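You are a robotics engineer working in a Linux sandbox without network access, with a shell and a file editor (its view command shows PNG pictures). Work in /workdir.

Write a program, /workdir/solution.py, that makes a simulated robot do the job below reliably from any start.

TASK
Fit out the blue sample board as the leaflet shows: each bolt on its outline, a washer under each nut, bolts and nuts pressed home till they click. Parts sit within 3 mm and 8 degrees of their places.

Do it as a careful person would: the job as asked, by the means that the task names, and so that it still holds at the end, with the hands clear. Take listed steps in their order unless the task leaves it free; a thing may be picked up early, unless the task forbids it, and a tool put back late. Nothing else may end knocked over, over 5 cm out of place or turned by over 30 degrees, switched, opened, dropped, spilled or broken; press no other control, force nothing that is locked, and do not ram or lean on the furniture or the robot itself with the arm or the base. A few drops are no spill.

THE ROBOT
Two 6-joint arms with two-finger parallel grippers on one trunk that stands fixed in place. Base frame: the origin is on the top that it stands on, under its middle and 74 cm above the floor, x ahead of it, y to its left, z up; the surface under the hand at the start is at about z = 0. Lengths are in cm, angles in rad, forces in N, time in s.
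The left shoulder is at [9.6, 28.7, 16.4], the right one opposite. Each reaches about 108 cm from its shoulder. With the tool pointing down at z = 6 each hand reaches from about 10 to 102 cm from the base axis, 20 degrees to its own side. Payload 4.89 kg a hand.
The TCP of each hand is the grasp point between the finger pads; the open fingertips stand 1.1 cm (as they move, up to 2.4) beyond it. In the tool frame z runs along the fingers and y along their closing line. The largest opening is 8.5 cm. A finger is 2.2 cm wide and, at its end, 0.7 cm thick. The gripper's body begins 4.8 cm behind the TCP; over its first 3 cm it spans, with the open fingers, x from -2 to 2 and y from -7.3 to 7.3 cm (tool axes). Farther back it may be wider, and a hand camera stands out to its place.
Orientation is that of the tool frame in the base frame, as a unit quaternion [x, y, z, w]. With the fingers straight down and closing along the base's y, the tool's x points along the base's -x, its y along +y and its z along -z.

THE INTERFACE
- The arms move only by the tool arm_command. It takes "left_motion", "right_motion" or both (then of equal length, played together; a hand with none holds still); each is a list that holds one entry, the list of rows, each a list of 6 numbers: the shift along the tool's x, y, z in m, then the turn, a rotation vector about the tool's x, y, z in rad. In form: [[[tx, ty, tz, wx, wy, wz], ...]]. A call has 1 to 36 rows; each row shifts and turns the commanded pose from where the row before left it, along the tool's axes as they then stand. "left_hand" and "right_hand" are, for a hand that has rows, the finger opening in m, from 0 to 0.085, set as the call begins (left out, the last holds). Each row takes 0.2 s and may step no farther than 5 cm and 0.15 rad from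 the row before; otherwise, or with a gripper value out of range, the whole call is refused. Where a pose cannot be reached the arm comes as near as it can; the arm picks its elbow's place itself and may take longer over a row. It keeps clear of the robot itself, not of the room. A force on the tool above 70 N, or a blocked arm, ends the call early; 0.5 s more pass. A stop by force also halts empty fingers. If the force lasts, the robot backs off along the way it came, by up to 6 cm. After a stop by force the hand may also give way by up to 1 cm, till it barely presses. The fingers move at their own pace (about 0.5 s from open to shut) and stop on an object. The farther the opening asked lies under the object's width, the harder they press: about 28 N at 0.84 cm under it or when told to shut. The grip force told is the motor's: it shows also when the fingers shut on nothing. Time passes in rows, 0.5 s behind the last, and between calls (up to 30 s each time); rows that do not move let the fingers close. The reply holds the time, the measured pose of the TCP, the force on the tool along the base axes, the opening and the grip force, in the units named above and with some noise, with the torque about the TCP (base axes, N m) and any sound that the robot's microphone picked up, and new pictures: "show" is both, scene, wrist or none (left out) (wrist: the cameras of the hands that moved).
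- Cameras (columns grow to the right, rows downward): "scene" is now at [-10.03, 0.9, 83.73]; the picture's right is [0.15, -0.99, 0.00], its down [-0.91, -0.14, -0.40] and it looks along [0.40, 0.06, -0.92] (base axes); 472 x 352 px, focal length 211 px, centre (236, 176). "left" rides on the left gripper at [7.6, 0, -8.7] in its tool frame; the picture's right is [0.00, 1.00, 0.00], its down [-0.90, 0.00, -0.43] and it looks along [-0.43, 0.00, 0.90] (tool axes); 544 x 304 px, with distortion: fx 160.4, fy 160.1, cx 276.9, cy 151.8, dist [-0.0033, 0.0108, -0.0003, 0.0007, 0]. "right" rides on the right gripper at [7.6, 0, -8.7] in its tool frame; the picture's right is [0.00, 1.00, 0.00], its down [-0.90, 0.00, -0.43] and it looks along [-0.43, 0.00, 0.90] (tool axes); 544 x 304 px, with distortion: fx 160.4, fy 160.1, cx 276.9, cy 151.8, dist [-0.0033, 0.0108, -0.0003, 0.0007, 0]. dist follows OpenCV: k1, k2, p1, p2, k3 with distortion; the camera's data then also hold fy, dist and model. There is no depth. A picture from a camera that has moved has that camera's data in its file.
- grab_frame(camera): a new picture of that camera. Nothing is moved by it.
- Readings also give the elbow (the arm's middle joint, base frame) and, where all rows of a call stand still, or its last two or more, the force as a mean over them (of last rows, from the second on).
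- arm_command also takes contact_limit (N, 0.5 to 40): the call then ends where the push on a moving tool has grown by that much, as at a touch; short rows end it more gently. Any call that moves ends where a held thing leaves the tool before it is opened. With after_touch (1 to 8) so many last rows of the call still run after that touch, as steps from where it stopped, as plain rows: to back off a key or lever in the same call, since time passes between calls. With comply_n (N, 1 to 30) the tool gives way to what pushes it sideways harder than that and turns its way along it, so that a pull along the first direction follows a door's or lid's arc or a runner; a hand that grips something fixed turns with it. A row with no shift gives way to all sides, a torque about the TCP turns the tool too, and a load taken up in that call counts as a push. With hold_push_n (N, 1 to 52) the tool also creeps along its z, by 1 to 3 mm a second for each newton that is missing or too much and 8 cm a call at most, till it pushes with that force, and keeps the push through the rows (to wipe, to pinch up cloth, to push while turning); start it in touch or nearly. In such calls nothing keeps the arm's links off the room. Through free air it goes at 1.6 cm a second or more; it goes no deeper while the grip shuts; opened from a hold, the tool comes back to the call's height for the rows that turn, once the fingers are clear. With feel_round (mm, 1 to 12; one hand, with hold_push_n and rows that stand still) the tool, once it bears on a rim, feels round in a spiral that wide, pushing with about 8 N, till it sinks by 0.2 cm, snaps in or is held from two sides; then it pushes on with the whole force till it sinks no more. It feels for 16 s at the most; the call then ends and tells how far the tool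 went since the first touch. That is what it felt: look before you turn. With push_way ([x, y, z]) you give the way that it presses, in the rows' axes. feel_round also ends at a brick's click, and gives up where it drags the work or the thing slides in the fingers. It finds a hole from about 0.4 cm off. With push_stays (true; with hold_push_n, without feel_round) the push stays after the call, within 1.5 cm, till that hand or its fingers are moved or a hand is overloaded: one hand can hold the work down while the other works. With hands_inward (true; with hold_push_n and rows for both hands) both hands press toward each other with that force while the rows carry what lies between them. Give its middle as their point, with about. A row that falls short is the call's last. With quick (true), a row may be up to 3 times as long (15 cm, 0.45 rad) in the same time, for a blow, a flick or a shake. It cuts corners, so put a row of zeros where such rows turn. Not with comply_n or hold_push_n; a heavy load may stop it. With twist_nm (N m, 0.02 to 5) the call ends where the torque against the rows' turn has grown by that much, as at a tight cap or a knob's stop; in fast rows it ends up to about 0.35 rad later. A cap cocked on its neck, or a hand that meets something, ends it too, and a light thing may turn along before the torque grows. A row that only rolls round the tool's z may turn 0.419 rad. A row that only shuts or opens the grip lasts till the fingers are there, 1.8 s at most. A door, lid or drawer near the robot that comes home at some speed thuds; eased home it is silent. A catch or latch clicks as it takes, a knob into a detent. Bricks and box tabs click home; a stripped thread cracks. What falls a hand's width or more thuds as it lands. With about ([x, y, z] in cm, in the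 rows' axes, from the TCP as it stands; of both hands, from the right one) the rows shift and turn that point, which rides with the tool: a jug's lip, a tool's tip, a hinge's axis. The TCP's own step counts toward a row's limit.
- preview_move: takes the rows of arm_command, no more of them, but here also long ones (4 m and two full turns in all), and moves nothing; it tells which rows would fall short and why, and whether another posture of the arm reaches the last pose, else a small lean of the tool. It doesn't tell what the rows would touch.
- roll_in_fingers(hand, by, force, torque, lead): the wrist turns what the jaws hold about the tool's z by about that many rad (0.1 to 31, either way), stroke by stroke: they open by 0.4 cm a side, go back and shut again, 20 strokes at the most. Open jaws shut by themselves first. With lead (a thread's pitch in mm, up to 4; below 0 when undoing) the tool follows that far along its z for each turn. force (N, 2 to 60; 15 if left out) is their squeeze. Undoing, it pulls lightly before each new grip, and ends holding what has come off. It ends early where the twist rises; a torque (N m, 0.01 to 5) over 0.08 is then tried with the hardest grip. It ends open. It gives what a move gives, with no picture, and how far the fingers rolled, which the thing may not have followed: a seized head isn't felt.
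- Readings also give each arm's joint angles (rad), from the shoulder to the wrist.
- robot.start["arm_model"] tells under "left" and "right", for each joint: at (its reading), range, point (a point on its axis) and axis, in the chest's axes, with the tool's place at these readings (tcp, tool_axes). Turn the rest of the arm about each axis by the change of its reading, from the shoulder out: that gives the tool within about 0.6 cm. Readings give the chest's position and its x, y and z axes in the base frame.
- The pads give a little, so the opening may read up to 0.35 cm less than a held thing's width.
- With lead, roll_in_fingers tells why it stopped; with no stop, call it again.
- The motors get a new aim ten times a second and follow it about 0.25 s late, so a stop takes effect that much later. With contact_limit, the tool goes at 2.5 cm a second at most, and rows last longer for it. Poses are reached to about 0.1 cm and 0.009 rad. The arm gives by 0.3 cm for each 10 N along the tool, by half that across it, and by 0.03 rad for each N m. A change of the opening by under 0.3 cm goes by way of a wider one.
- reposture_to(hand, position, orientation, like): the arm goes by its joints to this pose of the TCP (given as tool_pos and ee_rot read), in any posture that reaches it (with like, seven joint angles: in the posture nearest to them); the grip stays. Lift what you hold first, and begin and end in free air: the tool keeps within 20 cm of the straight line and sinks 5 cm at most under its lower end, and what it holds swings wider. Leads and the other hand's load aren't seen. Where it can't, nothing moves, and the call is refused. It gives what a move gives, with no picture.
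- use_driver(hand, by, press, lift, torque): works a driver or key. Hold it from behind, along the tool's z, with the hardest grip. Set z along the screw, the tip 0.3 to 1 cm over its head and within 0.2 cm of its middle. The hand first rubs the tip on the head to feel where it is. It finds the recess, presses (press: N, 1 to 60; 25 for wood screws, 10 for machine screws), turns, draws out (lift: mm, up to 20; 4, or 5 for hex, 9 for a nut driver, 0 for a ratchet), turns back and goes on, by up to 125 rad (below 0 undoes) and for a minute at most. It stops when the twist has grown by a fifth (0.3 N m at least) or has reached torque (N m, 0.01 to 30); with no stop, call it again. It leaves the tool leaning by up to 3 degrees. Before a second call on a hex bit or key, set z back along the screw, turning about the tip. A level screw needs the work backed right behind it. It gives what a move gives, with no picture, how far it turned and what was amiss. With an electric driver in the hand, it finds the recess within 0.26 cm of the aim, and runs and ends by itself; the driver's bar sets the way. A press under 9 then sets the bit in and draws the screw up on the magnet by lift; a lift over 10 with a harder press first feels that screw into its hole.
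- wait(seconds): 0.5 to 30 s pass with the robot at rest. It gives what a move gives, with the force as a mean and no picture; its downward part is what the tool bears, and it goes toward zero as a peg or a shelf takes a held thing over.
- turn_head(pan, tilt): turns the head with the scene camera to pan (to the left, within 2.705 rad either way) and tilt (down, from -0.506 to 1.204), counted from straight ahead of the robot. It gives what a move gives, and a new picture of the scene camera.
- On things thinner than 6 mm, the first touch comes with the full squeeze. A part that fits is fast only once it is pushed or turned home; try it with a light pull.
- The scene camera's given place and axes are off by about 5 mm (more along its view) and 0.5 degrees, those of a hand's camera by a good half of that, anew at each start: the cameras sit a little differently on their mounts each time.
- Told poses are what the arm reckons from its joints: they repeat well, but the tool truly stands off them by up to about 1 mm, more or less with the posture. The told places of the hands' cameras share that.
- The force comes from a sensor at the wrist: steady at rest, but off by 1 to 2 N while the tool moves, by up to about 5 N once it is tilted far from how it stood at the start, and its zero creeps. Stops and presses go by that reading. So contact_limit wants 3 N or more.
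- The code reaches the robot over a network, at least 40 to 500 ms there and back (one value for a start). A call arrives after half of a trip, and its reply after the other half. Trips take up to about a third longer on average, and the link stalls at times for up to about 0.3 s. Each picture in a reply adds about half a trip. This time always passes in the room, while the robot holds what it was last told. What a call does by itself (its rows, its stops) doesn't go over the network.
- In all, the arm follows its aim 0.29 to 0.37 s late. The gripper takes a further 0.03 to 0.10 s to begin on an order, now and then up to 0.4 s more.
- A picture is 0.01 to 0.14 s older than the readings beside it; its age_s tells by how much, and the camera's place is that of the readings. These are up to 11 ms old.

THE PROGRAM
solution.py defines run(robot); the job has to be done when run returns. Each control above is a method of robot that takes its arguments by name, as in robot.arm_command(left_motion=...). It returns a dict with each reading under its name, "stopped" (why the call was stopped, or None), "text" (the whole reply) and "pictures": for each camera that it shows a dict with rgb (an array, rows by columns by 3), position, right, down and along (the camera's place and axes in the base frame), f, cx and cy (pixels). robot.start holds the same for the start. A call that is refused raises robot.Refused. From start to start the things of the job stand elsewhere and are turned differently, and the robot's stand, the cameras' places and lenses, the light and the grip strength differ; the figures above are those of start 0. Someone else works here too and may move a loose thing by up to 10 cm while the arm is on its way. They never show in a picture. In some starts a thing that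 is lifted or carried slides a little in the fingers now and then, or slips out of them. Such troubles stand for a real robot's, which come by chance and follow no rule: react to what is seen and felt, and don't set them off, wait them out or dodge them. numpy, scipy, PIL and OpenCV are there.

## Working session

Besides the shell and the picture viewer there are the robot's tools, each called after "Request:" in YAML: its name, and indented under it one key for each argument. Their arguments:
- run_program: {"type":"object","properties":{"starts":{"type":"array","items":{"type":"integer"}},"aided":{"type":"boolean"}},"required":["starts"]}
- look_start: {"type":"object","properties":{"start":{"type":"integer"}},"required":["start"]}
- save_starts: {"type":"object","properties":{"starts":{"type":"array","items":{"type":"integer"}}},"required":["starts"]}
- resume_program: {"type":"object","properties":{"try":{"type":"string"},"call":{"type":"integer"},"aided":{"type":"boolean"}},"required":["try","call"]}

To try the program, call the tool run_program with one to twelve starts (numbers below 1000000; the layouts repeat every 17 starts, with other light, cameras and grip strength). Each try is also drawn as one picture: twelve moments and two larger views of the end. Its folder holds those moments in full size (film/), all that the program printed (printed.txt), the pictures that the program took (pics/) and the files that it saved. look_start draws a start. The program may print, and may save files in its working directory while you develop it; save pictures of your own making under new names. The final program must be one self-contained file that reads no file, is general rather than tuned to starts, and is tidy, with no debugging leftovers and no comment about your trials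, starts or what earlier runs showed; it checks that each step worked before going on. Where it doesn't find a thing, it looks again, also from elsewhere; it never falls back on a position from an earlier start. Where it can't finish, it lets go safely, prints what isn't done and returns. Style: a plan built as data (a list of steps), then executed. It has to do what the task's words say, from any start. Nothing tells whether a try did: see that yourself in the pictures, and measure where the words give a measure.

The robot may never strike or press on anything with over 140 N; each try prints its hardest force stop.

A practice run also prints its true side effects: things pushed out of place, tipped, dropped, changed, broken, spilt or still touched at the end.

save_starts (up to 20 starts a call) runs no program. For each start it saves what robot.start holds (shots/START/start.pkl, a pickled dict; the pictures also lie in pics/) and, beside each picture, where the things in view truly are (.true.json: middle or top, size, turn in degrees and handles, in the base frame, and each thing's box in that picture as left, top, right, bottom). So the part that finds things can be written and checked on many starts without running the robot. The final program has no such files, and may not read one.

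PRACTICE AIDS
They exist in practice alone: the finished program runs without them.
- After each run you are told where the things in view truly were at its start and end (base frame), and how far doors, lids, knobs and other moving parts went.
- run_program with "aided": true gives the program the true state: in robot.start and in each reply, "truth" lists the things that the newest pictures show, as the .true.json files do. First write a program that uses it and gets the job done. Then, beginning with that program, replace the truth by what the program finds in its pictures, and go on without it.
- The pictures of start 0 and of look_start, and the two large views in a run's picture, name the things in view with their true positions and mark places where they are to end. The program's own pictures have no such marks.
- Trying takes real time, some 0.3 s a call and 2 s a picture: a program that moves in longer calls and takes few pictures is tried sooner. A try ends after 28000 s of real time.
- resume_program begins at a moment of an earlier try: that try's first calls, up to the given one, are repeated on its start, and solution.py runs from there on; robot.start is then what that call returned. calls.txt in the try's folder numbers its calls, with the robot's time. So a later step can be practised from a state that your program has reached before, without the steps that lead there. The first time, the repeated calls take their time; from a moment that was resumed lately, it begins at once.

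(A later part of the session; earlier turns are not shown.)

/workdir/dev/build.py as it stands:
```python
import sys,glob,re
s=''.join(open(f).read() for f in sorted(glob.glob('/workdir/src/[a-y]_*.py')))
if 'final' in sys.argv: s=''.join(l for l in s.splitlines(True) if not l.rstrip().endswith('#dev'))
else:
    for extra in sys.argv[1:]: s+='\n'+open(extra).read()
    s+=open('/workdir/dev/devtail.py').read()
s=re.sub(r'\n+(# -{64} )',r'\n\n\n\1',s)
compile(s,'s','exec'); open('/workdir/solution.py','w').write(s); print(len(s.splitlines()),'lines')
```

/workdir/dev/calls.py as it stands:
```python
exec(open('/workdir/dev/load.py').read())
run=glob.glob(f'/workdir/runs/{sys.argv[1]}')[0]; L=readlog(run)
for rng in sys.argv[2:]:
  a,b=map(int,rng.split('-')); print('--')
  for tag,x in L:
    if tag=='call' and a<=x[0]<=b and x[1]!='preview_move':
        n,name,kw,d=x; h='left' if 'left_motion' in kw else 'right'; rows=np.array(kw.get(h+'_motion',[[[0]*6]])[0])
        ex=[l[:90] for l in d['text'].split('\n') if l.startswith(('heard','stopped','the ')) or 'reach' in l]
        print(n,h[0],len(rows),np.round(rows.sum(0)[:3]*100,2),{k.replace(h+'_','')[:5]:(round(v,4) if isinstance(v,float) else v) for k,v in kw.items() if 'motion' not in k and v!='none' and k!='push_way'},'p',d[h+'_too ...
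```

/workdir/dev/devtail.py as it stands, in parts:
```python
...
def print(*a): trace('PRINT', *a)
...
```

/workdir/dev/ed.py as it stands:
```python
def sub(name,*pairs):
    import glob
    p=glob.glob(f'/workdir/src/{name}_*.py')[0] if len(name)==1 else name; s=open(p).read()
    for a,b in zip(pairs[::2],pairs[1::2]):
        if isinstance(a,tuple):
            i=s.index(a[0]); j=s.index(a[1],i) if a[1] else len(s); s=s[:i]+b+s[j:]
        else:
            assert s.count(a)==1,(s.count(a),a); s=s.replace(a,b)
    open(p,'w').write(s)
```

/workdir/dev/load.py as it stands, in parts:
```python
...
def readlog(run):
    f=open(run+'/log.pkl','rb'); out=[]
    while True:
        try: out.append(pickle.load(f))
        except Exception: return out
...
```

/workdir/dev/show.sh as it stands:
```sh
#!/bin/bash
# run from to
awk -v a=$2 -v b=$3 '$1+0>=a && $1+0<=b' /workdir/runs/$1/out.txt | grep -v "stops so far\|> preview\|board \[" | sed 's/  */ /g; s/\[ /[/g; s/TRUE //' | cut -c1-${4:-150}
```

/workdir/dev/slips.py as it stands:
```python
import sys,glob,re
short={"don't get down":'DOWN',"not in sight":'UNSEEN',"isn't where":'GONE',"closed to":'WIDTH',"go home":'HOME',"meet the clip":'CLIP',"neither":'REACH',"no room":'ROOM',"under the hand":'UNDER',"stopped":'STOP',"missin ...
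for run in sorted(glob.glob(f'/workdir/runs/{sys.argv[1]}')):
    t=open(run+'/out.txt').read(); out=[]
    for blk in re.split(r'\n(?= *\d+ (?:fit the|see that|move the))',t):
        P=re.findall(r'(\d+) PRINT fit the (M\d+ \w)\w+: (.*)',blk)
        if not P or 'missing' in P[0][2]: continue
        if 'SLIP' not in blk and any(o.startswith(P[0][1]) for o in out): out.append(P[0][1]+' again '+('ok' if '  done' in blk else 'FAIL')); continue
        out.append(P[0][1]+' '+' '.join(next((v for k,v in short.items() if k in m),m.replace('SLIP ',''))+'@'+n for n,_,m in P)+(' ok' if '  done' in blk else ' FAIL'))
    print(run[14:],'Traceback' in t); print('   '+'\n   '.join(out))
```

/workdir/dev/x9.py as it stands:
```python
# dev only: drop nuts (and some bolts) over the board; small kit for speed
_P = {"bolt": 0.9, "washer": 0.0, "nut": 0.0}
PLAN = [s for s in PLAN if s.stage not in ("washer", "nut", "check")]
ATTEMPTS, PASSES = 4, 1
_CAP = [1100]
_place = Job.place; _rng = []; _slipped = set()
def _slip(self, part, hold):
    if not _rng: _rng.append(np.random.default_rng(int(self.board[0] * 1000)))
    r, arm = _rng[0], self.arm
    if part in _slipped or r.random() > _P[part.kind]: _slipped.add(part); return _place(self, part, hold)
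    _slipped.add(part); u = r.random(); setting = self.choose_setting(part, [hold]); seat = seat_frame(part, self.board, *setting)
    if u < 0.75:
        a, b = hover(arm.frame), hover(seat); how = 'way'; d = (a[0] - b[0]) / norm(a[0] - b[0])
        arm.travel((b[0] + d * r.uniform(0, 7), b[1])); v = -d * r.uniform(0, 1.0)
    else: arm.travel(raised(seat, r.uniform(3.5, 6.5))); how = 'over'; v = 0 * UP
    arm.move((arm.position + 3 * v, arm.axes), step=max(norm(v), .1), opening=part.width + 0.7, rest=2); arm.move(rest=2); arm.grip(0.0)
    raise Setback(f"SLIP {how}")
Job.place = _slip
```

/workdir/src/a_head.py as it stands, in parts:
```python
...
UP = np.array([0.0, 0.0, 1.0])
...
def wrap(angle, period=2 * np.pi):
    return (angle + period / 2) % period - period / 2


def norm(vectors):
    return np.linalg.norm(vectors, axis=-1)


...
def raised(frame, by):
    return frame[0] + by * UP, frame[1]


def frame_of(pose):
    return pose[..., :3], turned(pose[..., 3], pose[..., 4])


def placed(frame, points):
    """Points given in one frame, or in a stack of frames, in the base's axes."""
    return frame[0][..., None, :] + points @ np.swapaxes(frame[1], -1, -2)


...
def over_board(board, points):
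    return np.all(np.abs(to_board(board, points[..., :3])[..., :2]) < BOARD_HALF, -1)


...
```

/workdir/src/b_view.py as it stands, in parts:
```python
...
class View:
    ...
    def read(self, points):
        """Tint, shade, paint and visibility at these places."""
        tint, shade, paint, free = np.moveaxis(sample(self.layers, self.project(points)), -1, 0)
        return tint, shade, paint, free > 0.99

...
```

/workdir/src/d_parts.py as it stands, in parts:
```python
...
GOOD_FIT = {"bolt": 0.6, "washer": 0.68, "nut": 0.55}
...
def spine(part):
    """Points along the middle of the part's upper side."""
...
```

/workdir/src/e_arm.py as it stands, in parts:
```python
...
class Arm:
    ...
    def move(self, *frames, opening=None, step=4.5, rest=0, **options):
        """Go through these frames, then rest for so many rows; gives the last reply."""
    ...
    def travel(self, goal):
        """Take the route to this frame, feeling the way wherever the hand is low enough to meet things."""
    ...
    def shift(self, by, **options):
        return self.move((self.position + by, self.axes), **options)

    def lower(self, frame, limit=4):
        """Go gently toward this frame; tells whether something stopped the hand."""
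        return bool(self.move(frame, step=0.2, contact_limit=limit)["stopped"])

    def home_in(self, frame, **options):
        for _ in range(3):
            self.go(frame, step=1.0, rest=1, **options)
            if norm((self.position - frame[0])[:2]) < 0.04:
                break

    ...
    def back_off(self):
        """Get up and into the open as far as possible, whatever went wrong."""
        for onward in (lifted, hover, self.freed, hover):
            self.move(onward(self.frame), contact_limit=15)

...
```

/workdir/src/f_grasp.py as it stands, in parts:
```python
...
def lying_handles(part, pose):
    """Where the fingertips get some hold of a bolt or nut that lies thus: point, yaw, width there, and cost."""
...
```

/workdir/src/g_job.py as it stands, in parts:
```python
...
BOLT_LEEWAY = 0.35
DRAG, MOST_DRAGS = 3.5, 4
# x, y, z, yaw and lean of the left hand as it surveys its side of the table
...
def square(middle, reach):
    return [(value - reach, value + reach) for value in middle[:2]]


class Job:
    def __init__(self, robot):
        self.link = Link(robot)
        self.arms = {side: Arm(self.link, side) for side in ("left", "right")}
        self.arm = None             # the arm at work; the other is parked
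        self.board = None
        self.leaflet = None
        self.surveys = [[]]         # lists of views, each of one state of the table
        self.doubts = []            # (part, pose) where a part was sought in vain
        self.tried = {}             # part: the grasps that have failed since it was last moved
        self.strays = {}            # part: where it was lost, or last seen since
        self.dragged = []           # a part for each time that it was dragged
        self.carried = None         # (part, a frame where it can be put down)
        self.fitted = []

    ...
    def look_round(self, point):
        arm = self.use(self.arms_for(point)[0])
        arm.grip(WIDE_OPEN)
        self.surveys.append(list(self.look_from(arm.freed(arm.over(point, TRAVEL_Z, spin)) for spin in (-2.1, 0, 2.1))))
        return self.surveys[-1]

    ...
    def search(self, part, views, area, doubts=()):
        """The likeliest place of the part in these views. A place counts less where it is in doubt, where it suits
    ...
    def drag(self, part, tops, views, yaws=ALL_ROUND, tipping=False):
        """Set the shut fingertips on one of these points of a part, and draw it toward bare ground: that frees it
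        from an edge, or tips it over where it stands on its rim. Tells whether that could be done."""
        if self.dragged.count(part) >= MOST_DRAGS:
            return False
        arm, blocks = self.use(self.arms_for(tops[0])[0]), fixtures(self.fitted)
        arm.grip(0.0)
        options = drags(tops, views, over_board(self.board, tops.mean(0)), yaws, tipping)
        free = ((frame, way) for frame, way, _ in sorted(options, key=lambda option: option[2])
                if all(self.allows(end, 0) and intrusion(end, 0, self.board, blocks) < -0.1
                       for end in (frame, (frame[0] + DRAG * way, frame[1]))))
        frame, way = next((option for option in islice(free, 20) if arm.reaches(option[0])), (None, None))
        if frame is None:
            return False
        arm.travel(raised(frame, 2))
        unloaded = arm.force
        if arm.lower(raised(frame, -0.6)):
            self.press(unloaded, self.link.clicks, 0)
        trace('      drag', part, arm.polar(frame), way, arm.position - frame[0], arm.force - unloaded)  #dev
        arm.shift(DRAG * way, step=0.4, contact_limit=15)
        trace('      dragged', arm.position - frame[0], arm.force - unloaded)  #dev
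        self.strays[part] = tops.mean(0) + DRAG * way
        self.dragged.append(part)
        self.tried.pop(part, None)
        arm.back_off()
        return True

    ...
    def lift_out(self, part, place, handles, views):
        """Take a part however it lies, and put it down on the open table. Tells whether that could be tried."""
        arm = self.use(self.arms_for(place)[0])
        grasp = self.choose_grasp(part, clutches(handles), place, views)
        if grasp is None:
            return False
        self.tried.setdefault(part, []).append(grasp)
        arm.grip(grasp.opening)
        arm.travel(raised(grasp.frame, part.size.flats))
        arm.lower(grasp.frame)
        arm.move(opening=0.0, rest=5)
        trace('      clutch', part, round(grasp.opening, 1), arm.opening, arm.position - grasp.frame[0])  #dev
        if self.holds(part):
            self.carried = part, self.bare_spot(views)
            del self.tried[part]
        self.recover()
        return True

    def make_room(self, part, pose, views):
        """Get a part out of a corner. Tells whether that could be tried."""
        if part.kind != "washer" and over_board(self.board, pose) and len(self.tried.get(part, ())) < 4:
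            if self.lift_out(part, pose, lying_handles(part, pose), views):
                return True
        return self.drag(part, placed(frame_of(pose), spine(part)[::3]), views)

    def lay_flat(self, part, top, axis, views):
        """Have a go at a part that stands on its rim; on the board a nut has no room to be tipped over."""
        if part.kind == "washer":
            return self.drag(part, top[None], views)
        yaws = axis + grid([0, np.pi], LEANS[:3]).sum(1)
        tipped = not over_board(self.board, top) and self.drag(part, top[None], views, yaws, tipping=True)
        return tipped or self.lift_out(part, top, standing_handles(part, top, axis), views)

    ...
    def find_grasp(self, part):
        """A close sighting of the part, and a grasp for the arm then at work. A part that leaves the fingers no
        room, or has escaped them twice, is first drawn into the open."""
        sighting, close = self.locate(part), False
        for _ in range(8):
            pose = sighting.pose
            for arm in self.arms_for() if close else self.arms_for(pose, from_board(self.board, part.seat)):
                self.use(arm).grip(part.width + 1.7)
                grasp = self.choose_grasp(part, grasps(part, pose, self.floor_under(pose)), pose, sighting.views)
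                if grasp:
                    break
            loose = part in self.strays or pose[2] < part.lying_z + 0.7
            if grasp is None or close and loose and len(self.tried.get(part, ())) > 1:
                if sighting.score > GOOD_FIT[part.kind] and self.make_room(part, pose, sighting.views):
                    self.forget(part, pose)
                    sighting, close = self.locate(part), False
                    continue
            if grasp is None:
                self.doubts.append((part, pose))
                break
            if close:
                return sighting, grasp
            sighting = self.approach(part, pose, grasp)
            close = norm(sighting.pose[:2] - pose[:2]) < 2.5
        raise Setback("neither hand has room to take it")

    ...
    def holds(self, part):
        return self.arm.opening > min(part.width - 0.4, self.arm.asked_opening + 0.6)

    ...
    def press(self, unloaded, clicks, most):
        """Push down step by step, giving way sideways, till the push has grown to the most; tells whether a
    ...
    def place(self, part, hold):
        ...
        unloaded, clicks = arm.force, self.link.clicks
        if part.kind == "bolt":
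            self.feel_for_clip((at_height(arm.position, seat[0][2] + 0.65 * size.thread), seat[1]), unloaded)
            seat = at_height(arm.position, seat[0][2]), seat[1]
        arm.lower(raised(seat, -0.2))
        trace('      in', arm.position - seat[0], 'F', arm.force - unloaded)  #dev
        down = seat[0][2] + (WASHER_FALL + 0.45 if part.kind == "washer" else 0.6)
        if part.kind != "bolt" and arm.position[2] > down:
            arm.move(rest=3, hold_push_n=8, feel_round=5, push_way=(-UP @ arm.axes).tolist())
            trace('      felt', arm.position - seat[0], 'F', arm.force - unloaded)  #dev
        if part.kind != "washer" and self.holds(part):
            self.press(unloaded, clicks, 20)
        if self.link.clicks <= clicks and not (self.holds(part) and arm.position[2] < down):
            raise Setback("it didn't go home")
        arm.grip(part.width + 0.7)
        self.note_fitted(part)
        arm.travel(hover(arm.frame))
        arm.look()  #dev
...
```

```bash
cd /workdir && python3 - <<'E'
exec(open('dev/ed.py').read())
sub('g','''                if self.holds(part):
                    arm.back_off()
                    arm.travel(raised(refuge, 1.5))
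''','''                if self.holds(part):
                    arm.back_off()
                if self.holds(part):
                    arm.travel(raised(refuge, 1.5))
''',
'''        self.dragged = []           # a part for each time that it was dragged
''','''        self.dragged = {}           # part: from where and toward which yaw it has been dragged
''',
'''        if self.dragged.count(part) >= MOST_DRAGS:
            return False
''','''        middle, earlier = tops.mean(0), self.dragged.setdefault(part, [])
        if len(earlier) >= MOST_DRAGS:
            return False
        in_vain = [yaw for start, yaw in earlier if norm(start - middle) < 1]
        yaws = [yaw for yaw in yaws if all(abs(wrap(yaw - other)) > 1.2 for other in in_vain)] or yaws
''',
'over_board(self.board, tops.mean(0)), yaws','over_board(self.board, middle), yaws',
'''        if arm.lower(raised(frame, -0.6)):
            self.press(unloaded, self.link.clicks, 0)
''','''        touched = arm.lower(raised(frame, -0.6))
        if touched:
            self.press(unloaded, self.link.clicks, 0)
''',
'''        arm.shift(DRAG * way, step=0.4, contact_limit=15)
''','''        bearing = arm.bearing_down(8) if touched and part.kind == "bolt" else {}
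        arm.shift(DRAG * way, step=0.4, contact_limit=15, **bearing)
''',
'''        self.strays[part] = tops.mean(0) + DRAG * way
        self.dragged.append(part)
''','''        self.strays[part] = middle + DRAG * way
        earlier.append((middle, np.arctan2(way[1], way[0])))
''',
'''            arm.move(rest=3, hold_push_n=8, feel_round=5, push_way=(-UP @ arm.axes).tolist())
''','''            arm.move(rest=3, feel_round=5, **arm.bearing_down(8))
''',
'DRAG, MOST_DRAGS = 3.5, 4','DRAG, MOST_DRAGS = 3.5, 5',
('''    def make_room(''','''    def lay_flat('''),'''    def make_room(self, part, sighting):
        """Get a part out of a corner, if it is surely there. Tells whether that could be tried."""
        score, pose, views = sighting
        if score < GOOD_FIT[part.kind]:
            return False
        if part.kind != "washer" and over_board(self.board, pose) and len(self.tried.get(part, ())) < 4:
            if self.lift_out(part, pose, lying_handles(part, pose), views):
                return True
        return self.drag(part, placed(frame_of(pose), spine(part)[::3]), views)

''',
'''                if sighting.score > GOOD_FIT[part.kind] and self.make_room(part, pose, sighting.views):
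''','''                if not close:
                    sighting = self.search(part, self.look_round(pose), square(pose, 2))
                if self.make_room(part, sighting):
''')
sub('e','''    def home_in(''','''    def bearing_down(self, force):
        """The options with which a move keeps up this push toward the table."""
        return {"hold_push_n": force, "push_way": (-UP @ self.axes).tolist()}

    def home_in(''')
E
python3 dev/build.py final && python3 dev/lint.py
for f in x4 x8 x9; do sed -i 's/setting = self.choose_setting(part, \[hold\]); seat = /setting = self.choose_setting(part, [hold])\n    if setting is None: return _place(self, part, hold)\n    seat = /' dev/$f.py; done; python3 dev/build.py dev/x9.py; bash dev/show.sh 028_start131 225 280 170 | grep -v "press \|slide\|eased" | tail -12; awk '$1+0>=255 && $1+0<=275' runs/028_start131/out.txt | grep preview | cut -c1-210 | head
```

```text
1663 lines
unused def run
undefined set()
1760 lines
 231 in [0.02 0. 1.09] F [-1.2 0.4 -0.7]
 238 > arm_com ['heard: snap']
 240 > arm_com ['heard: pop']
 243 done 0 seat [-0.01 -0.03 -0.02] yaw 0.0 tilt 12
 252 > arm_com ['heard: snap']
 252 touch M20 bolt [-0. -0.02 -0.11] F [-0.4 -0.6 0.8]
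 255 repressed 1 seat [-0.01 -0.03 -0.02] yaw 0.0 tilt 12
 255 fit the M16 bolt
 255 candidate 0.94 0.94 rival 0.83 [20.14 51.2 1.17 3.04 0.08] err [0.04 0.21 0.17] yaw 2 tilt 30
 274 grasp right 3.86 [1.27 92.97 3.07 1.81 -0.32 0.2 ] 2.7 [0. 0. 2.05] 13 -21.57
 260          > preview ['right hand would fall short: row 6, 7, 8, 9, 10, 11, 12, 13, 14, 15, 16, 17, 18 (row 6: the arm would meet the other arm; short by 6.9 cm and 0.0 rad;']
 261          > preview ['right hand would fall short: row 6, 7, 8, 9, 10, 11, 12, 13, 14, 15, 16, 17, 18 (row 6: the arm would meet the other arm; short by 3.3 cm and 0.087 ra']
 262          > preview ['right hand would fall short: row 6, 7, 8, 9, 10, 11, 12, 13, 14, 15, 16, 17, 18 (row 6: the arm would meet the other arm; short by 10.8 cm and 0.017 r']
 263          > preview ['right hand would fall short: row 6, 7, 8, 9, 10, 11, 12, 13, 14, 15, 16, 17, 18 (row 6: the arm would meet the other arm; short by 6.1 cm and 0.157 ra']
 264          > preview ['right hand would fall short: row 6, 7, 8, 9, 10, 11, 12, 13, 14, 15, 16, 17, 18 (row 6: the arm would meet the other arm; short by 2.8 cm and 0.0 rad;']
 265          > preview ['right hand would fall short: row 6, 8, 9, 11, 12, 13, 14, 15, 16, 17 (row 6: the arm would meet the other arm; short by 0.9 cm and 0.017 rad; another ']
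 266          > preview ['right hand would fall short: row 6, 7, 8, 9, 10, 11, 12, 13, 14, 15, 16, 17, 18 (row 6: the arm would meet the other arm; short by 6.8 cm and 0.035 ra']
 267          > preview ['right hand would fall short: row 6, 7, 8, 9, 10, 11, 12, 13, 14, 15, 16, 17, 18 (row 6: the arm would meet the other arm; short by 3.0 cm and 0.07 rad']
 268          > preview ['right hand would fall short: row 6, 7, 8, 9, 10, 11, 12, 13, 14, 15, 16, 17, 18 (row 6: the arm would meet the other arm; short by 14.3 cm and 0.052 r']
 269          > preview ['right hand would fall short: row 6, 7, 8, 9, 10, 11, 12, 13, 14, 15, 16, 17, 18 (row 6: the arm would meet the other arm; short by 10.0 cm and 0.244 r']
```

Request:
run_program:
  starts: [131,135,136,137]
  aided: true

```text
start 131: the program ran to its end; ended at 538 s after 415 calls; force stops 0; side effects: none; picture: runs/029_start131/film.png
truly, at the start (base frame, cm): blue sample board middle [20.1, 7.7, 2.7], turned -90.0 degrees; size ten washer middle [39.0, -23.3, 2.7], turned -89.0 degrees; size twelve washer middle [38.8, -13.7, 2.7], turned -89.0 degrees; size twenty washer middle [38.7, -8.9, 2.8], turned -89.0 degrees; size twenty-four washer middle [38.9, -18.5, 2.8], turned -89.0 degrees; size ten bolt middle [33.6, 48.6, 2.3], turned -81.0 degrees; size twelve bolt middle [42.1, 44.6, 0.8], turned -73.0 degrees; size sixteen nut middle [55.1, -29.0, 0.7], turned 26.0 degrees; size twenty nut middle [42.6, -43.4, 0.8], turned -146.0 degrees; size twenty bolt middle [35.9, 33.8, 3.1], turned -81.0 degrees; size twenty-four nut middle [22.6, -18.4, 1.0], turned -142.0 degrees; size twenty-four bolt middle [21.9, 40.7, 1.7], turned -16.0 degrees; leaflet middle [54.7, -1.4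, 13.3], turned -94.0 degrees; washer board middle [38.9, -18.5, 1.6], turned -89.0 degrees; bolt rest middle [34.4, 43.4, 2.2], turned -81.0 degrees
truly, at the end (base frame, cm): blue sample board middle [20.1, 7.7, 2.7], turned -90.0 degrees; size ten washer middle [38.9, -23.3, 2.7], turned -89.0 degrees; size sixteen washer middle [38.9, -28.1, 2.8], turned -89.0 degrees; size twenty-four washer middle [38.8, -18.5, 2.8], turned -89.0 degrees; size ten nut middle [14.3, -19.5, 0.4], turned -64.0 degrees; size ten bolt middle [33.6, 48.7, 2.3], turned -81.0 degrees; size twelve bolt middle [42.1, 44.6, 0.8], turned -73.0 degrees; size sixteen bolt middle [20.2, 51.4, 1.0], turned 82.0 degrees; size twenty nut middle [42.6, -43.4, 0.8], turned -146.0 degrees; size twenty bolt middle [23.4, 1.8, 4.0], turned -90.0 degrees; size twenty-four nut middle [22.6, -18.4, 1.0], turned -142.0 degrees; size twenty-four bolt middle [24.0, -4.5, 4.4], turned -90.0 degrees; bolt rest middle [34.4, 43.4, 2.2], turned -81.0 degrees; pivot nut middle [30.0, 61.8, 0.7], turned -51.0 degrees; pivot nut middle [30.5, 67.8, 0.7], turned -64.0 degrees; white sleeve middle [22.0, 71.5, 1.9], turned -90.0 degrees

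start 135: the program ran to its end; ended at 1429 s after 853 calls; force stops 0; side effects: none; picture: runs/029_start135/film.png
truly, at the start (base frame, cm): blue sample board middle [30.1, 2.1, 2.7], turned -89.0 degrees; size ten washer middle [33.1, -38.0, 2.7], turned -95.0 degrees; size twelve washer middle [34.0, -28.4, 2.7], turned -95.0 degrees; size sixteen washer middle [32.6, -42.7, 2.8], turned -95.0 degrees; size twenty washer middle [34.5, -23.6, 2.8], turned -95.0 degrees; size twenty-four washer middle [33.6, -33.2, 2.8], turned -95.0 degrees; size ten bolt middle [30.5, 40.1, 2.3], turned -90.0 degrees; size twelve nut middle [45.7, -26.2, 0.5], turned 59.0 degrees; size twenty nut middle [47.9, -33.0, 0.8], turned -175.0 degrees; size twenty bolt middle [40.2, 27.3, 1.3], turned -76.0 degrees; size twenty-four nut middle [9.6, -8.0, 1.0], turned 52.0 degrees; size twenty-four bolt middle [19.8, 30.1, 1.7], turned -85.0 degrees; leaflet middle [53.6, -0.5, 13.3], turned -86.0 degrees; washer board middle [33.6, -33.2, 1.6], turned -95.0 degrees
truly, at the end (base frame, cm): blue sample board middle [30.1, 2.0, 2.7], turned -89.0 degrees; size twenty washer middle [34.5, -23.6, 2.8], turned -95.0 degrees; size twenty-four washer middle [33.6, -33.2, 2.8], turned -95.0 degrees; size ten nut middle [8.7, -13.4, 0.4], turned -94.0 degrees; size ten bolt middle [31.7, 14.8, 3.3], turned -89.0 degrees; size twelve nut middle [45.7, -26.2, 0.5], turned 59.0 degrees; size twelve bolt middle [32.2, 8.6, 3.4], turned -89.0 degrees; size sixteen nut middle [12.7, -23.3, 0.7], turned 64.0 degrees; size sixteen bolt middle [32.7, 2.4, 3.7], turned 55.0 degrees; size twenty nut middle [47.9, -33.0, 0.8], turned -175.0 degrees; size twenty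 bolt middle [33.5, -3.8, 4.0], turned -89.0 degrees; size twenty-four nut middle [9.6, -8.0, 1.0], turned 52.0 degrees; size twenty-four bolt middle [34.3, -10.0, 4.4], turned -89.0 degrees; leaflet middle [53.6, -0.5, 13.3], turned -86.0 degrees; bolt rest middle [31.1, 35.3, 2.2], turned -88.0 degrees; washer board middle [33.6, -33.2, 1.6], turned -95.0 degrees

start 136: the program ran to its end; ended at 1248 s after 640 calls; force stops 0; side effects: none; picture: runs/029_start136/film.png
truly, at the start (base frame, cm): blue sample board middle [28.5, 8.0, 2.7], turned -90.0 degrees; size ten washer middle [35.0, -28.6, 2.7], turned -90.0 degrees; size twelve washer middle [35.0, -19.0, 2.7], turned -90.0 degrees; size sixteen washer middle [35.0, -33.4, 2.8], turned -90.0 degrees; size twenty washer middle [35.0, -14.2, 2.8], turned -90.0 degrees; size twenty-four washer middle [35.0, -23.8, 2.8], turned -90.0 degrees; size sixteen nut middle [42.8, 0.2, 0.7], turned 87.0 degrees; size twenty nut middle [13.0, -2.7, 0.8], turned 167.0 degrees; size twenty-four nut middle [46.9, -35.0, 1.0], turned -149.0 degrees; size twenty-four bolt middle [43.2, 23.8, 1.7], turned 1.0 degrees; leaflet middle [56.7, 8.7, 13.3], turned -90.0 degrees; bolt rest middle [30.3, 39.4, 2.2], turned -91.0 degrees; washer board middle [35.0, -23.8, 1.6], turned -90.0 degrees; pivot washer middle [38.5, 62.4, 2.8], turned -90.0 degrees; pivot washer middle [38.5, 67.8, 2.8], turned -90.0 degrees
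truly, at the end (base frame, cm): blue sample board middle [28.5, 8.0, 2.7], turned -90.0 degrees; size twenty washer middle [35.0, -14.2, 2.8], turned -90.0 degrees; size twenty-four washer middle [35.0, -23.8, 2.8], turned -90.0 degrees; size ten nut middle [8.3, -1.6, 0.4], turned 72.0 degrees; size ten bolt middle [30.4, 20.7, 3.3], turned -90.0 degrees; size twelve nut middle [20.7, -27.9, 0.5], turned 40.0 degrees; size twelve bolt middle [30.8, 14.5, 3.4], turned -90.0 degrees; size sixteen nut middle [42.8, 0.2, 0.7], turned 87.0 degrees; size sixteen bolt middle [31.1, 8.3, 3.7], turned -90.0 degrees; size twenty nut middle [13.0, -2.7, 0.8], turned 167.0 degrees; size twenty bolt middle [31.8, 2.1, 4.1], turned -89.0 degrees; size twenty-four nut middle [46.9, -35.0, 1.0], turned -149.0 degrees; size twenty-four bolt middle [32.4, -4.1, 4.4], turned -90.0 degrees; leaflet middle [56.7, 8.7, 13.3], turned -90.0 degrees; bolt rest middle [30.3, 39.3, 2.2], turned -91.0 degrees; washer board middle [35.0, -23.8, 1.6], turned -90.0 degrees

start 137: the program ran to its end; ended at 1254 s after 789 calls; force stops 0; side effects: none; picture: runs/029_start137/film.png
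truly, at the start (base frame, cm): blue sample board middle [33.5, 12.7, 2.7], turned -93.0 degrees; size ten washer middle [42.1, -23.9, 2.7], turned -86.0 degrees; size twelve washer middle [41.5, -14.4, 2.7], turned -86.0 degrees; size sixteen washer middle [42.4, -28.7, 2.8], turned -86.0 degrees; size twenty washer middle [41.2, -9.6, 2.8], turned -86.0 degrees; size twenty-four washer middle [41.8, -19.1, 2.8], turned -86.0 degrees; size ten nut middle [53.0, -12.4, 0.4], turned 96.0 degrees; size ten bolt middle [36.8, 49.6, 2.3], turned -85.0 degrees; size twelve bolt middle [45.3, 42.8, 0.8], turned 156.0 degrees; size sixteen nut middle [48.5, -2.3, 0.7], turned 168.0 degrees; size sixteen bolt middle [36.2, 60.5, 1.0], turned -160.0 degrees; size twenty nut middle [12.3, -8.5, 0.8], turned -169.0 degrees; size twenty bolt middle [38.0, 34.7, 3.1], turned -85.0 degrees; size twenty-four nut middle [27.9, -8.2, 1.0], turned 80.0 degrees; pivot washer middle [43.5, 67.4, 2.8], turned -90.0 degrees; bolt rest middle [37.2, 44.3, 2.2], turned -85.0 degrees
truly, at the end (base frame, cm): blue sample board middle [33.5, 12.7, 2.7], turned -93.0 degrees; size ten washer middle [42.1, -23.9, 2.7], turned -86.0 degrees; size sixteen washer middle [42.4, -28.7, 2.8], turned -86.0 degrees; size twenty-four washer middle [41.8, -19.1, 2.8], turned -86.0 degrees; size ten nut middle [53.0, -12.4, 0.4], turned 96.0 degrees; size ten bolt middle [36.1, 25.2, 3.3], turned 56.0 degrees; size twelve nut middle [12.5, -3.0, 0.5], turned 171.0 degrees; size twelve bolt middle [36.1, 19.0, 3.4], turned 87.0 degrees; size sixteen nut middle [48.5, -2.3, 0.7], turned 168.0 degrees; size sixteen bolt middle [36.1, 12.8, 3.8], turned -93.0 degrees; size twenty nut middle [12.3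, -8.5, 0.8], turned -169.0 degrees; size twenty bolt middle [36.3, 6.6, 4.0], turned -94.0 degrees; size twenty-four nut middle [27.9, -8.2, 1.0], turned 80.0 degrees; size twenty-four bolt middle [36.6, 0.4, 4.4], turned -93.0 degrees; leaflet middle [61.4, 13.0, 13.3], turned -90.0 degrees; washer board middle [41.8, -19.1, 1.6], turned -86.0 degrees
```

```bash
cd /workdir && python3 dev/slips.py '029*' | cut -c1-260; grep -h "END M1[06] bolt" runs/029_start13[57]/out.txt; grep -h -E "clutch|drag" runs/029*/out.txt | sed 's/  */ /g' | cut -c1-120; python3 dev/calls.py 029_start131 292-316 | cut -c1-220
```

```text
029_start131 False
   M24 b way@95 ok
   M16 b DOWN@263 the right arm fell short@288 the right arm fell short@313 the right arm fell short@338 FAIL
   M12 b the right arm fell short@344 the right arm fell short@350 the right arm fell short@356 the right arm fell short@362 FAIL
   M10 b the right arm fell short@368 the right arm fell short@374 the right arm fell short@380 the right arm fell short@386 FAIL
029_start135 False
   M24 b over@87 it may sit askew in the fingers@124 ok
   M20 b over@234 ok
   M16 b way@323 STOP@449 ok
   M12 b way@536 STOP@607 STOP@639 ok
   M10 b over@776 ok
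029_start136 False
   M24 b way@87 REACH@117 REACH@175 ok
   M20 b way@351 ok
   M12 b way@486 ok
029_start137 False
   M24 b way@88 ok
   M20 b way@178 ok
   M16 b over@280 ok
   M12 b way@368 ok
   M10 b way@508 STOP@539 DOWN@573 DOWN@652 FAIL
           END M16 bolt TRUE seat [-0.06  0.01  0.02] yaw 144.0 tilt 90 
           END M10 bolt TRUE seat [-0.08 -0.1   0.03] yaw 0.0 tilt 11
           END M16 bolt TRUE seat [ 0.05 -0.01  0.12] yaw 0.0 tilt 34 
           END M10 bolt TRUE seat [0.07 0.02 0.03] yaw 149.0 tilt 90
 360 clutch M16 bolt 3.2 1.4 [-0.02 0. 0.41]
 401 clutch M16 bolt 2.5 1.55 [ 0.02 -0.02 -0.06]
 575 drag M12 bolt [ 1. 65.38 3.69 -0.48 0. 0. ] [ 0.87 0.5 -0. ] [0. 0.01 0.1 ] [-0.7 0.4 2.3]
 576 dragged [2.93 1.84 0.07] [-2.9 -1.7 9.7]
 673 drag M12 bolt [-0.25 31.44 3.69 0.78 0. 0. ] [ 0.87 0.5 -0. ] [-0.02 0.02 0.14] [-0.3 0.2 2.7]
 674 dragged [3. 1.71 0.08] [-2.8 -2.3 9.7]
 239 clutch M24 bolt 4.0 2.31 [0.08 0.1 0.47]
 525 clutch M12 bolt 2.8 2.16 [ 0.03 0.01 -0.03]
 405 clutch M12 bolt 2.1 1.15 [ 0.04 -0.02 0.05]
 615 drag M10 bolt [ 0.06 30.86 3.46 2.56 0. 0. ] [-0.87 0.5 -0. ] [0.03 0.01 0.1 ] [-0.4 -0.3 2.9]
 616 dragged [-2.86 1.73 0.08] [ 2.7 -3.3 8.1]
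 727 drag M10 bolt [ 0.13 27.18 3.46 2.49 0. 0. ] [-0.87 0.5 -0. ] [0. 0.02 0.08] [-0.5 -0.1 2.8]
 728 dragged [-2.95 1.72 0.08] [ 3.7 -2. 8. ]
--
292 r 1 [0. 0. 0.] {'conta': 15} p [20.15, 49.42, 5.61] F [0.4, 1.0, 1.1] T [-0.23, 0.06, 0.02] o 3.88 0.0 
293 r 2 [-0.03 -0.93 -6.  ] {'conta': 15} p [20.15, 49.42, 5.6] F [0.4, 0.9, 1.1] T [-0.22, 0.06, 0.02] o 3.88 0.1 ['right hand out of reach, approached as far as the arm can: r']
294 r 3 [0. 0. 0.] {'hand': 0.033} p [20.15, 49.42, 5.6] F [0.6, 0.5, 1.3] T [-0.17, 0.09, 0.03] o 3.26 0.1 
313 r 2 [-0.03 -0.94 -6.01] {'conta': 12} p [20.15, 49.42, 5.6] F [0.3, 0.5, 1.5] T [-0.18, 0.06, 0.01] o 3.26 0.2 ['right hand out of reach, approached as far as the arm can: r']
314 r 3 [0. 0. 0.] {'hand': 0.0386} p [20.15, 49.42, 5.6] F [0.8, 0.6, 1.6] T [-0.2, 0.12, 0.04] o 3.88 0.1 
315 r 1 [-0.03 -0.94 -2.21] {'conta': 15} p [20.15, 49.42, 5.61] F [0.8, 0.4, 1.4] T [-0.17, 0.12, 0.03] o 3.88 0.1 ['right hand out of reach, approached as far as the arm can: r']
316 r 2 [-0.03 -0.93 -6.  ] {'conta': 15} p [20.15, 49.42, 5.6] F [0.6, 0.7, 1.6] T [-0.22, 0.08, 0.02] o 3.88 0.1 ['right hand out of reach, approached as far as the arm can: r']
```

View /workdir/runs/029_start131/film.png

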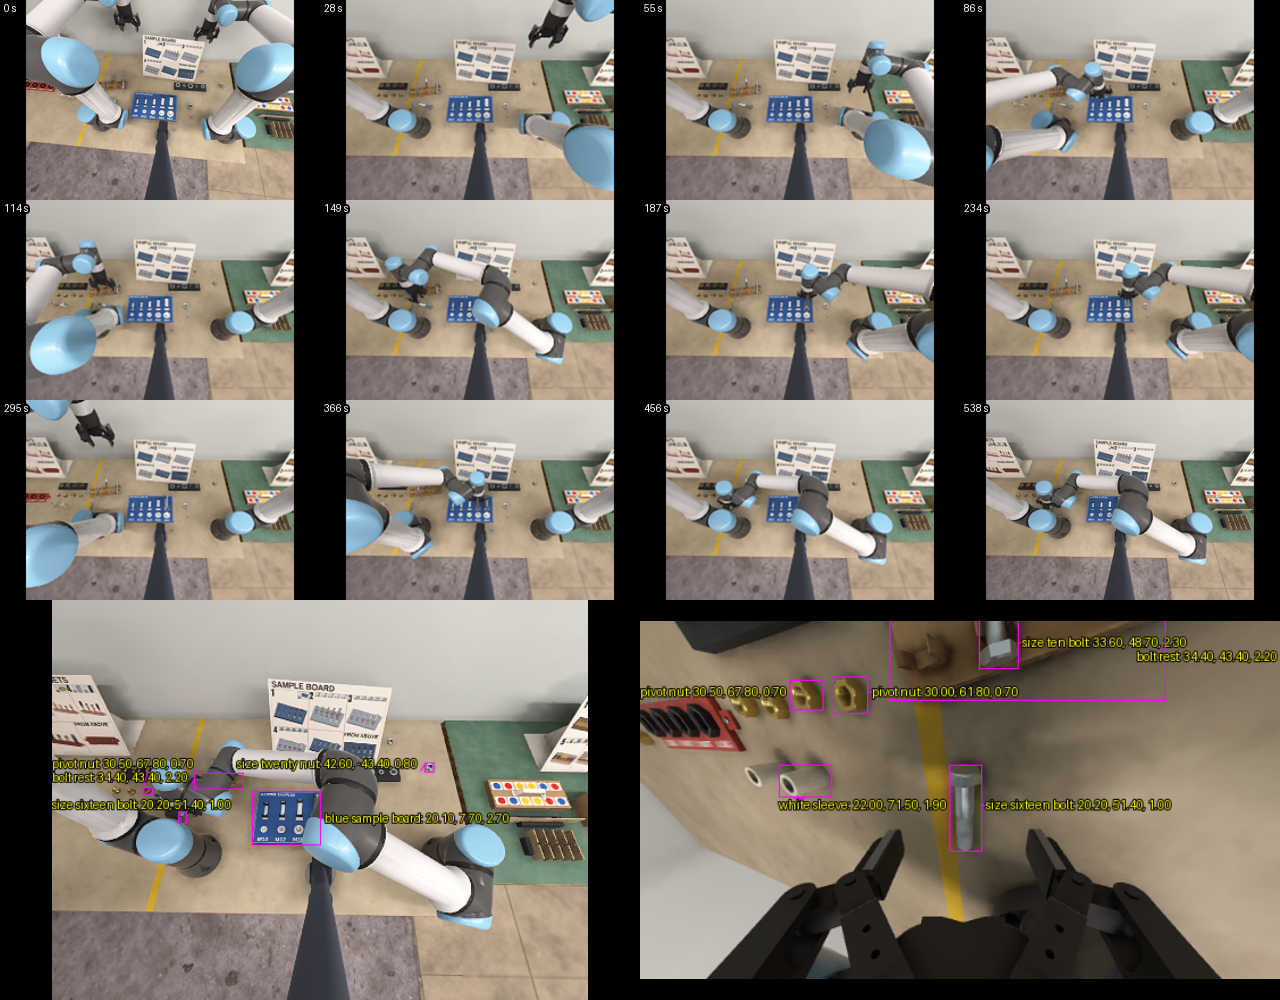

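```bash
cd /workdir && bash dev/show.sh 029_start131 200 265 170 | grep -v "press \|slide\|eased" | tail -9; python3 dev/calls.py 029_start131 255-270 | cut -c1-150; python3 - <<'E'
exec(open('/workdir/dev/load.py').read())
for tag,x in readlog('runs/029_start131'):
    if tag=='call' and x[0] in (265,266,267,269): print(x[0],[l for l in x[3]['text'].split('\n') if 'reach' in l or 'joint angles' in l or 'elbow' in l or 'short' in l])
E
```

```text
 234 grasp right 3.65 [1.27 92.45 3.2 1.82 -0.11 0.4 ] 2.7 [0. 0. 2.24] 10 -20.86
 243 candidate 0.78 0.78 rival 0.71 [20.23 51.32 1.09 3.06 0.05] err [-0.04 0.07 0.09] yaw 3 tilt 30
 255 grasp right 4.15 [1.27 92.62 3.11 1.83 -0.14 0.4 ] 2.1 [0. 0. 2.22] 9 -21.31
 258 exact 0.76 [20.27 51.32 1.06 3.06 0.05] err [-0.08 0.07 0.06] yaw 3 tilt 30
 260 > arm_com ['right hand out of reach, approached as far as the arm can: row 2 (row 2: the arm would meet the other arm; short by 0.3 cm and 0.07 rad)']
 261 > arm_com ['right hand out of reach, approached as far as the arm can: row 1 (row 1: the arm would meet the other arm; short by 0.3 cm and 0.07 rad)']
 262 > arm_com ['right hand out of reach, approached as far as the arm can: row 1 (row 1: the arm would meet the other arm; short by 0.3 cm and 0.07 rad)']
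 263 PRINT fit the M16 bolt: the fingers don't get down beside it
 265 > arm_com ['right hand out of reach, approached as far as the arm can: row 1 (row 1: the arm would meet the other arm; short by 2.4 cm and 0.0 rad)']
--
256 r 2 [-4.67  1.28  0.12] {} p [20.96, 47.67, 11.49] F [1.0, 1.0, 1.6] T [-0.25, 0.1, 0.09] o 3.26 0.0 
257 r 2 [0.16 0.75 5.46] {'conta': 8} p [20.37, 49.1, 6.16] F [0.7, 0.4, 2.1] T [-0.21, 0.07, 0.07] o 3.26 0.0 
258 r 1 [0. 0. 0.] {'show': 'wrist'} p [20.37, 49.09, 6.14] F [0.8, 0.4, 1.9] T [-0.19, 0.08, 0.07] o 3.26 0.1 
259 r 3 [0. 0. 0.] {'hand': 0.021} p [20.36, 49.1, 6.14] F [0.8, 0.4, 2.1] T [-0.2, 0.07, 0.07] o 2.07 0.0 
260 r 3 [-0.27 -0.07  0.71] {'conta': 5} p [20.17, 49.33, 5.81] F [0.2, 0.9, 1.3] T [-0.23, 0.04, 0.01] o 2.07 0.1 ['right hand out of reach, approach
261 r 2 [-0.13  0.01  0.3 ] {'conta': 5} p [20.17, 49.33, 5.82] F [0.5, 0.5, 1.7] T [-0.19, 0.08, 0.03] o 2.07 0.0 ['right hand out of reach, approach
262 r 2 [-0.13  0.01  0.31] {'conta': 5} p [20.17, 49.33, 5.81] F [0.7, 0.7, 1.7] T [-0.21, 0.09, 0.05] o 2.07 0.0 ['right hand out of reach, approach
263 r 16 [-0.17  0.01  3.  ] {'conta': 4.5} p [20.15, 49.42, 5.61] F [1.1, 0.3, 1.6] T [-0.15, 0.16, 0.07] o 2.07 0.1 
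264 r 3 [0. 0. 0.] {'hand': 0.0267} p [20.15, 49.42, 5.6] F [0.6, 0.6, 1.3] T [-0.17, 0.09, 0.03] o 2.69 0.0 
265 r 1 [-0.03 -0.94 -2.21] {'conta': 15} p [20.15, 49.42, 5.61] F [0.3, 0.8, 1.4] T [-0.21, 0.05, 0.02] o 2.69 0.1 ['right hand out of reach, approac
266 r 2 [-0.03 -0.93 -6.  ] {'conta': 15} p [20.15, 49.42, 5.6] F [0.3, 0.8, 1.4] T [-0.2, 0.04, 0.01] o 2.69 0.1 ['right hand out of reach, approache
267 r 1 [0. 0. 0.] {'conta': 15} p [20.15, 49.42, 5.61] F [0.5, 0.7, 1.5] T [-0.21, 0.07, 0.03] o 2.69 0.1 
268 r 2 [-0.03 -0.93 -6.  ] {'conta': 15} p [20.15, 49.42, 5.6] F [0.3, 0.7, 1.7] T [-0.21, 0.05, 0.0] o 2.69 0.1 ['right hand out of reach, approache
269 r 3 [0. 0. 0.] {'hand': 0.033} p [20.15, 49.42, 5.61] F [0.5, 0.8, 1.4] T [-0.21, 0.07, 0.02] o 3.26 0.1 
265 ['left_joint angles: [-2.85, -0.105, 0.0, 1.48, 1.374, 1.569, -0.005]', 'left_elbow: [10.39, 41.4, 58.7]', 'right_joint angles: [1.241, 1.025, 0.0, 0.918, 2.327, 1.454, -1.813]', 'right_elbow: [17.09, -7.4, 38.48]', 'right hand out of reach, approached as far as the arm can: row 1 (row 1: the arm would meet the other arm; short by 2.4 cm and 0.0 rad)']
266 ['left_joint angles: [-2.85, -0.105, 0.0, 1.48, 1.374, 1.569, -0.005]', 'left_elbow: [10.39, 41.4, 58.7]', 'right_joint angles: [1.241, 1.025, 0.0, 0.918, 2.327, 1.454, -1.813]', 'right_elbow: [17.09, -7.4, 38.48]', 'right hand out of reach, approached as far as the arm can: row 1 (row 1: the arm would meet the other arm; short by 3.0 cm and 0.0 rad)']
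267 ['left_joint angles: [-2.85, -0.105, 0.0, 1.48, 1.374, 1.569, -0.005]', 'left_elbow: [10.39, 41.4, 58.7]', 'right_joint angles: [1.241, 1.025, 0.0, 0.918, 2.327, 1.454, -1.813]', 'right_elbow: [17.09, -7.4, 38.48]']
269 ['left_joint angles: [-2.85, -0.105, 0.0, 1.48, 1.374, 1.569, -0.005]', 'left_elbow: [10.39, 41.4, 58.7]', 'right_joint angles: [1.241, 1.025, 0.0, 0.918, 2.327, 1.454, -1.813]', 'right_elbow: [17.09, -7.4, 38.48]']
```

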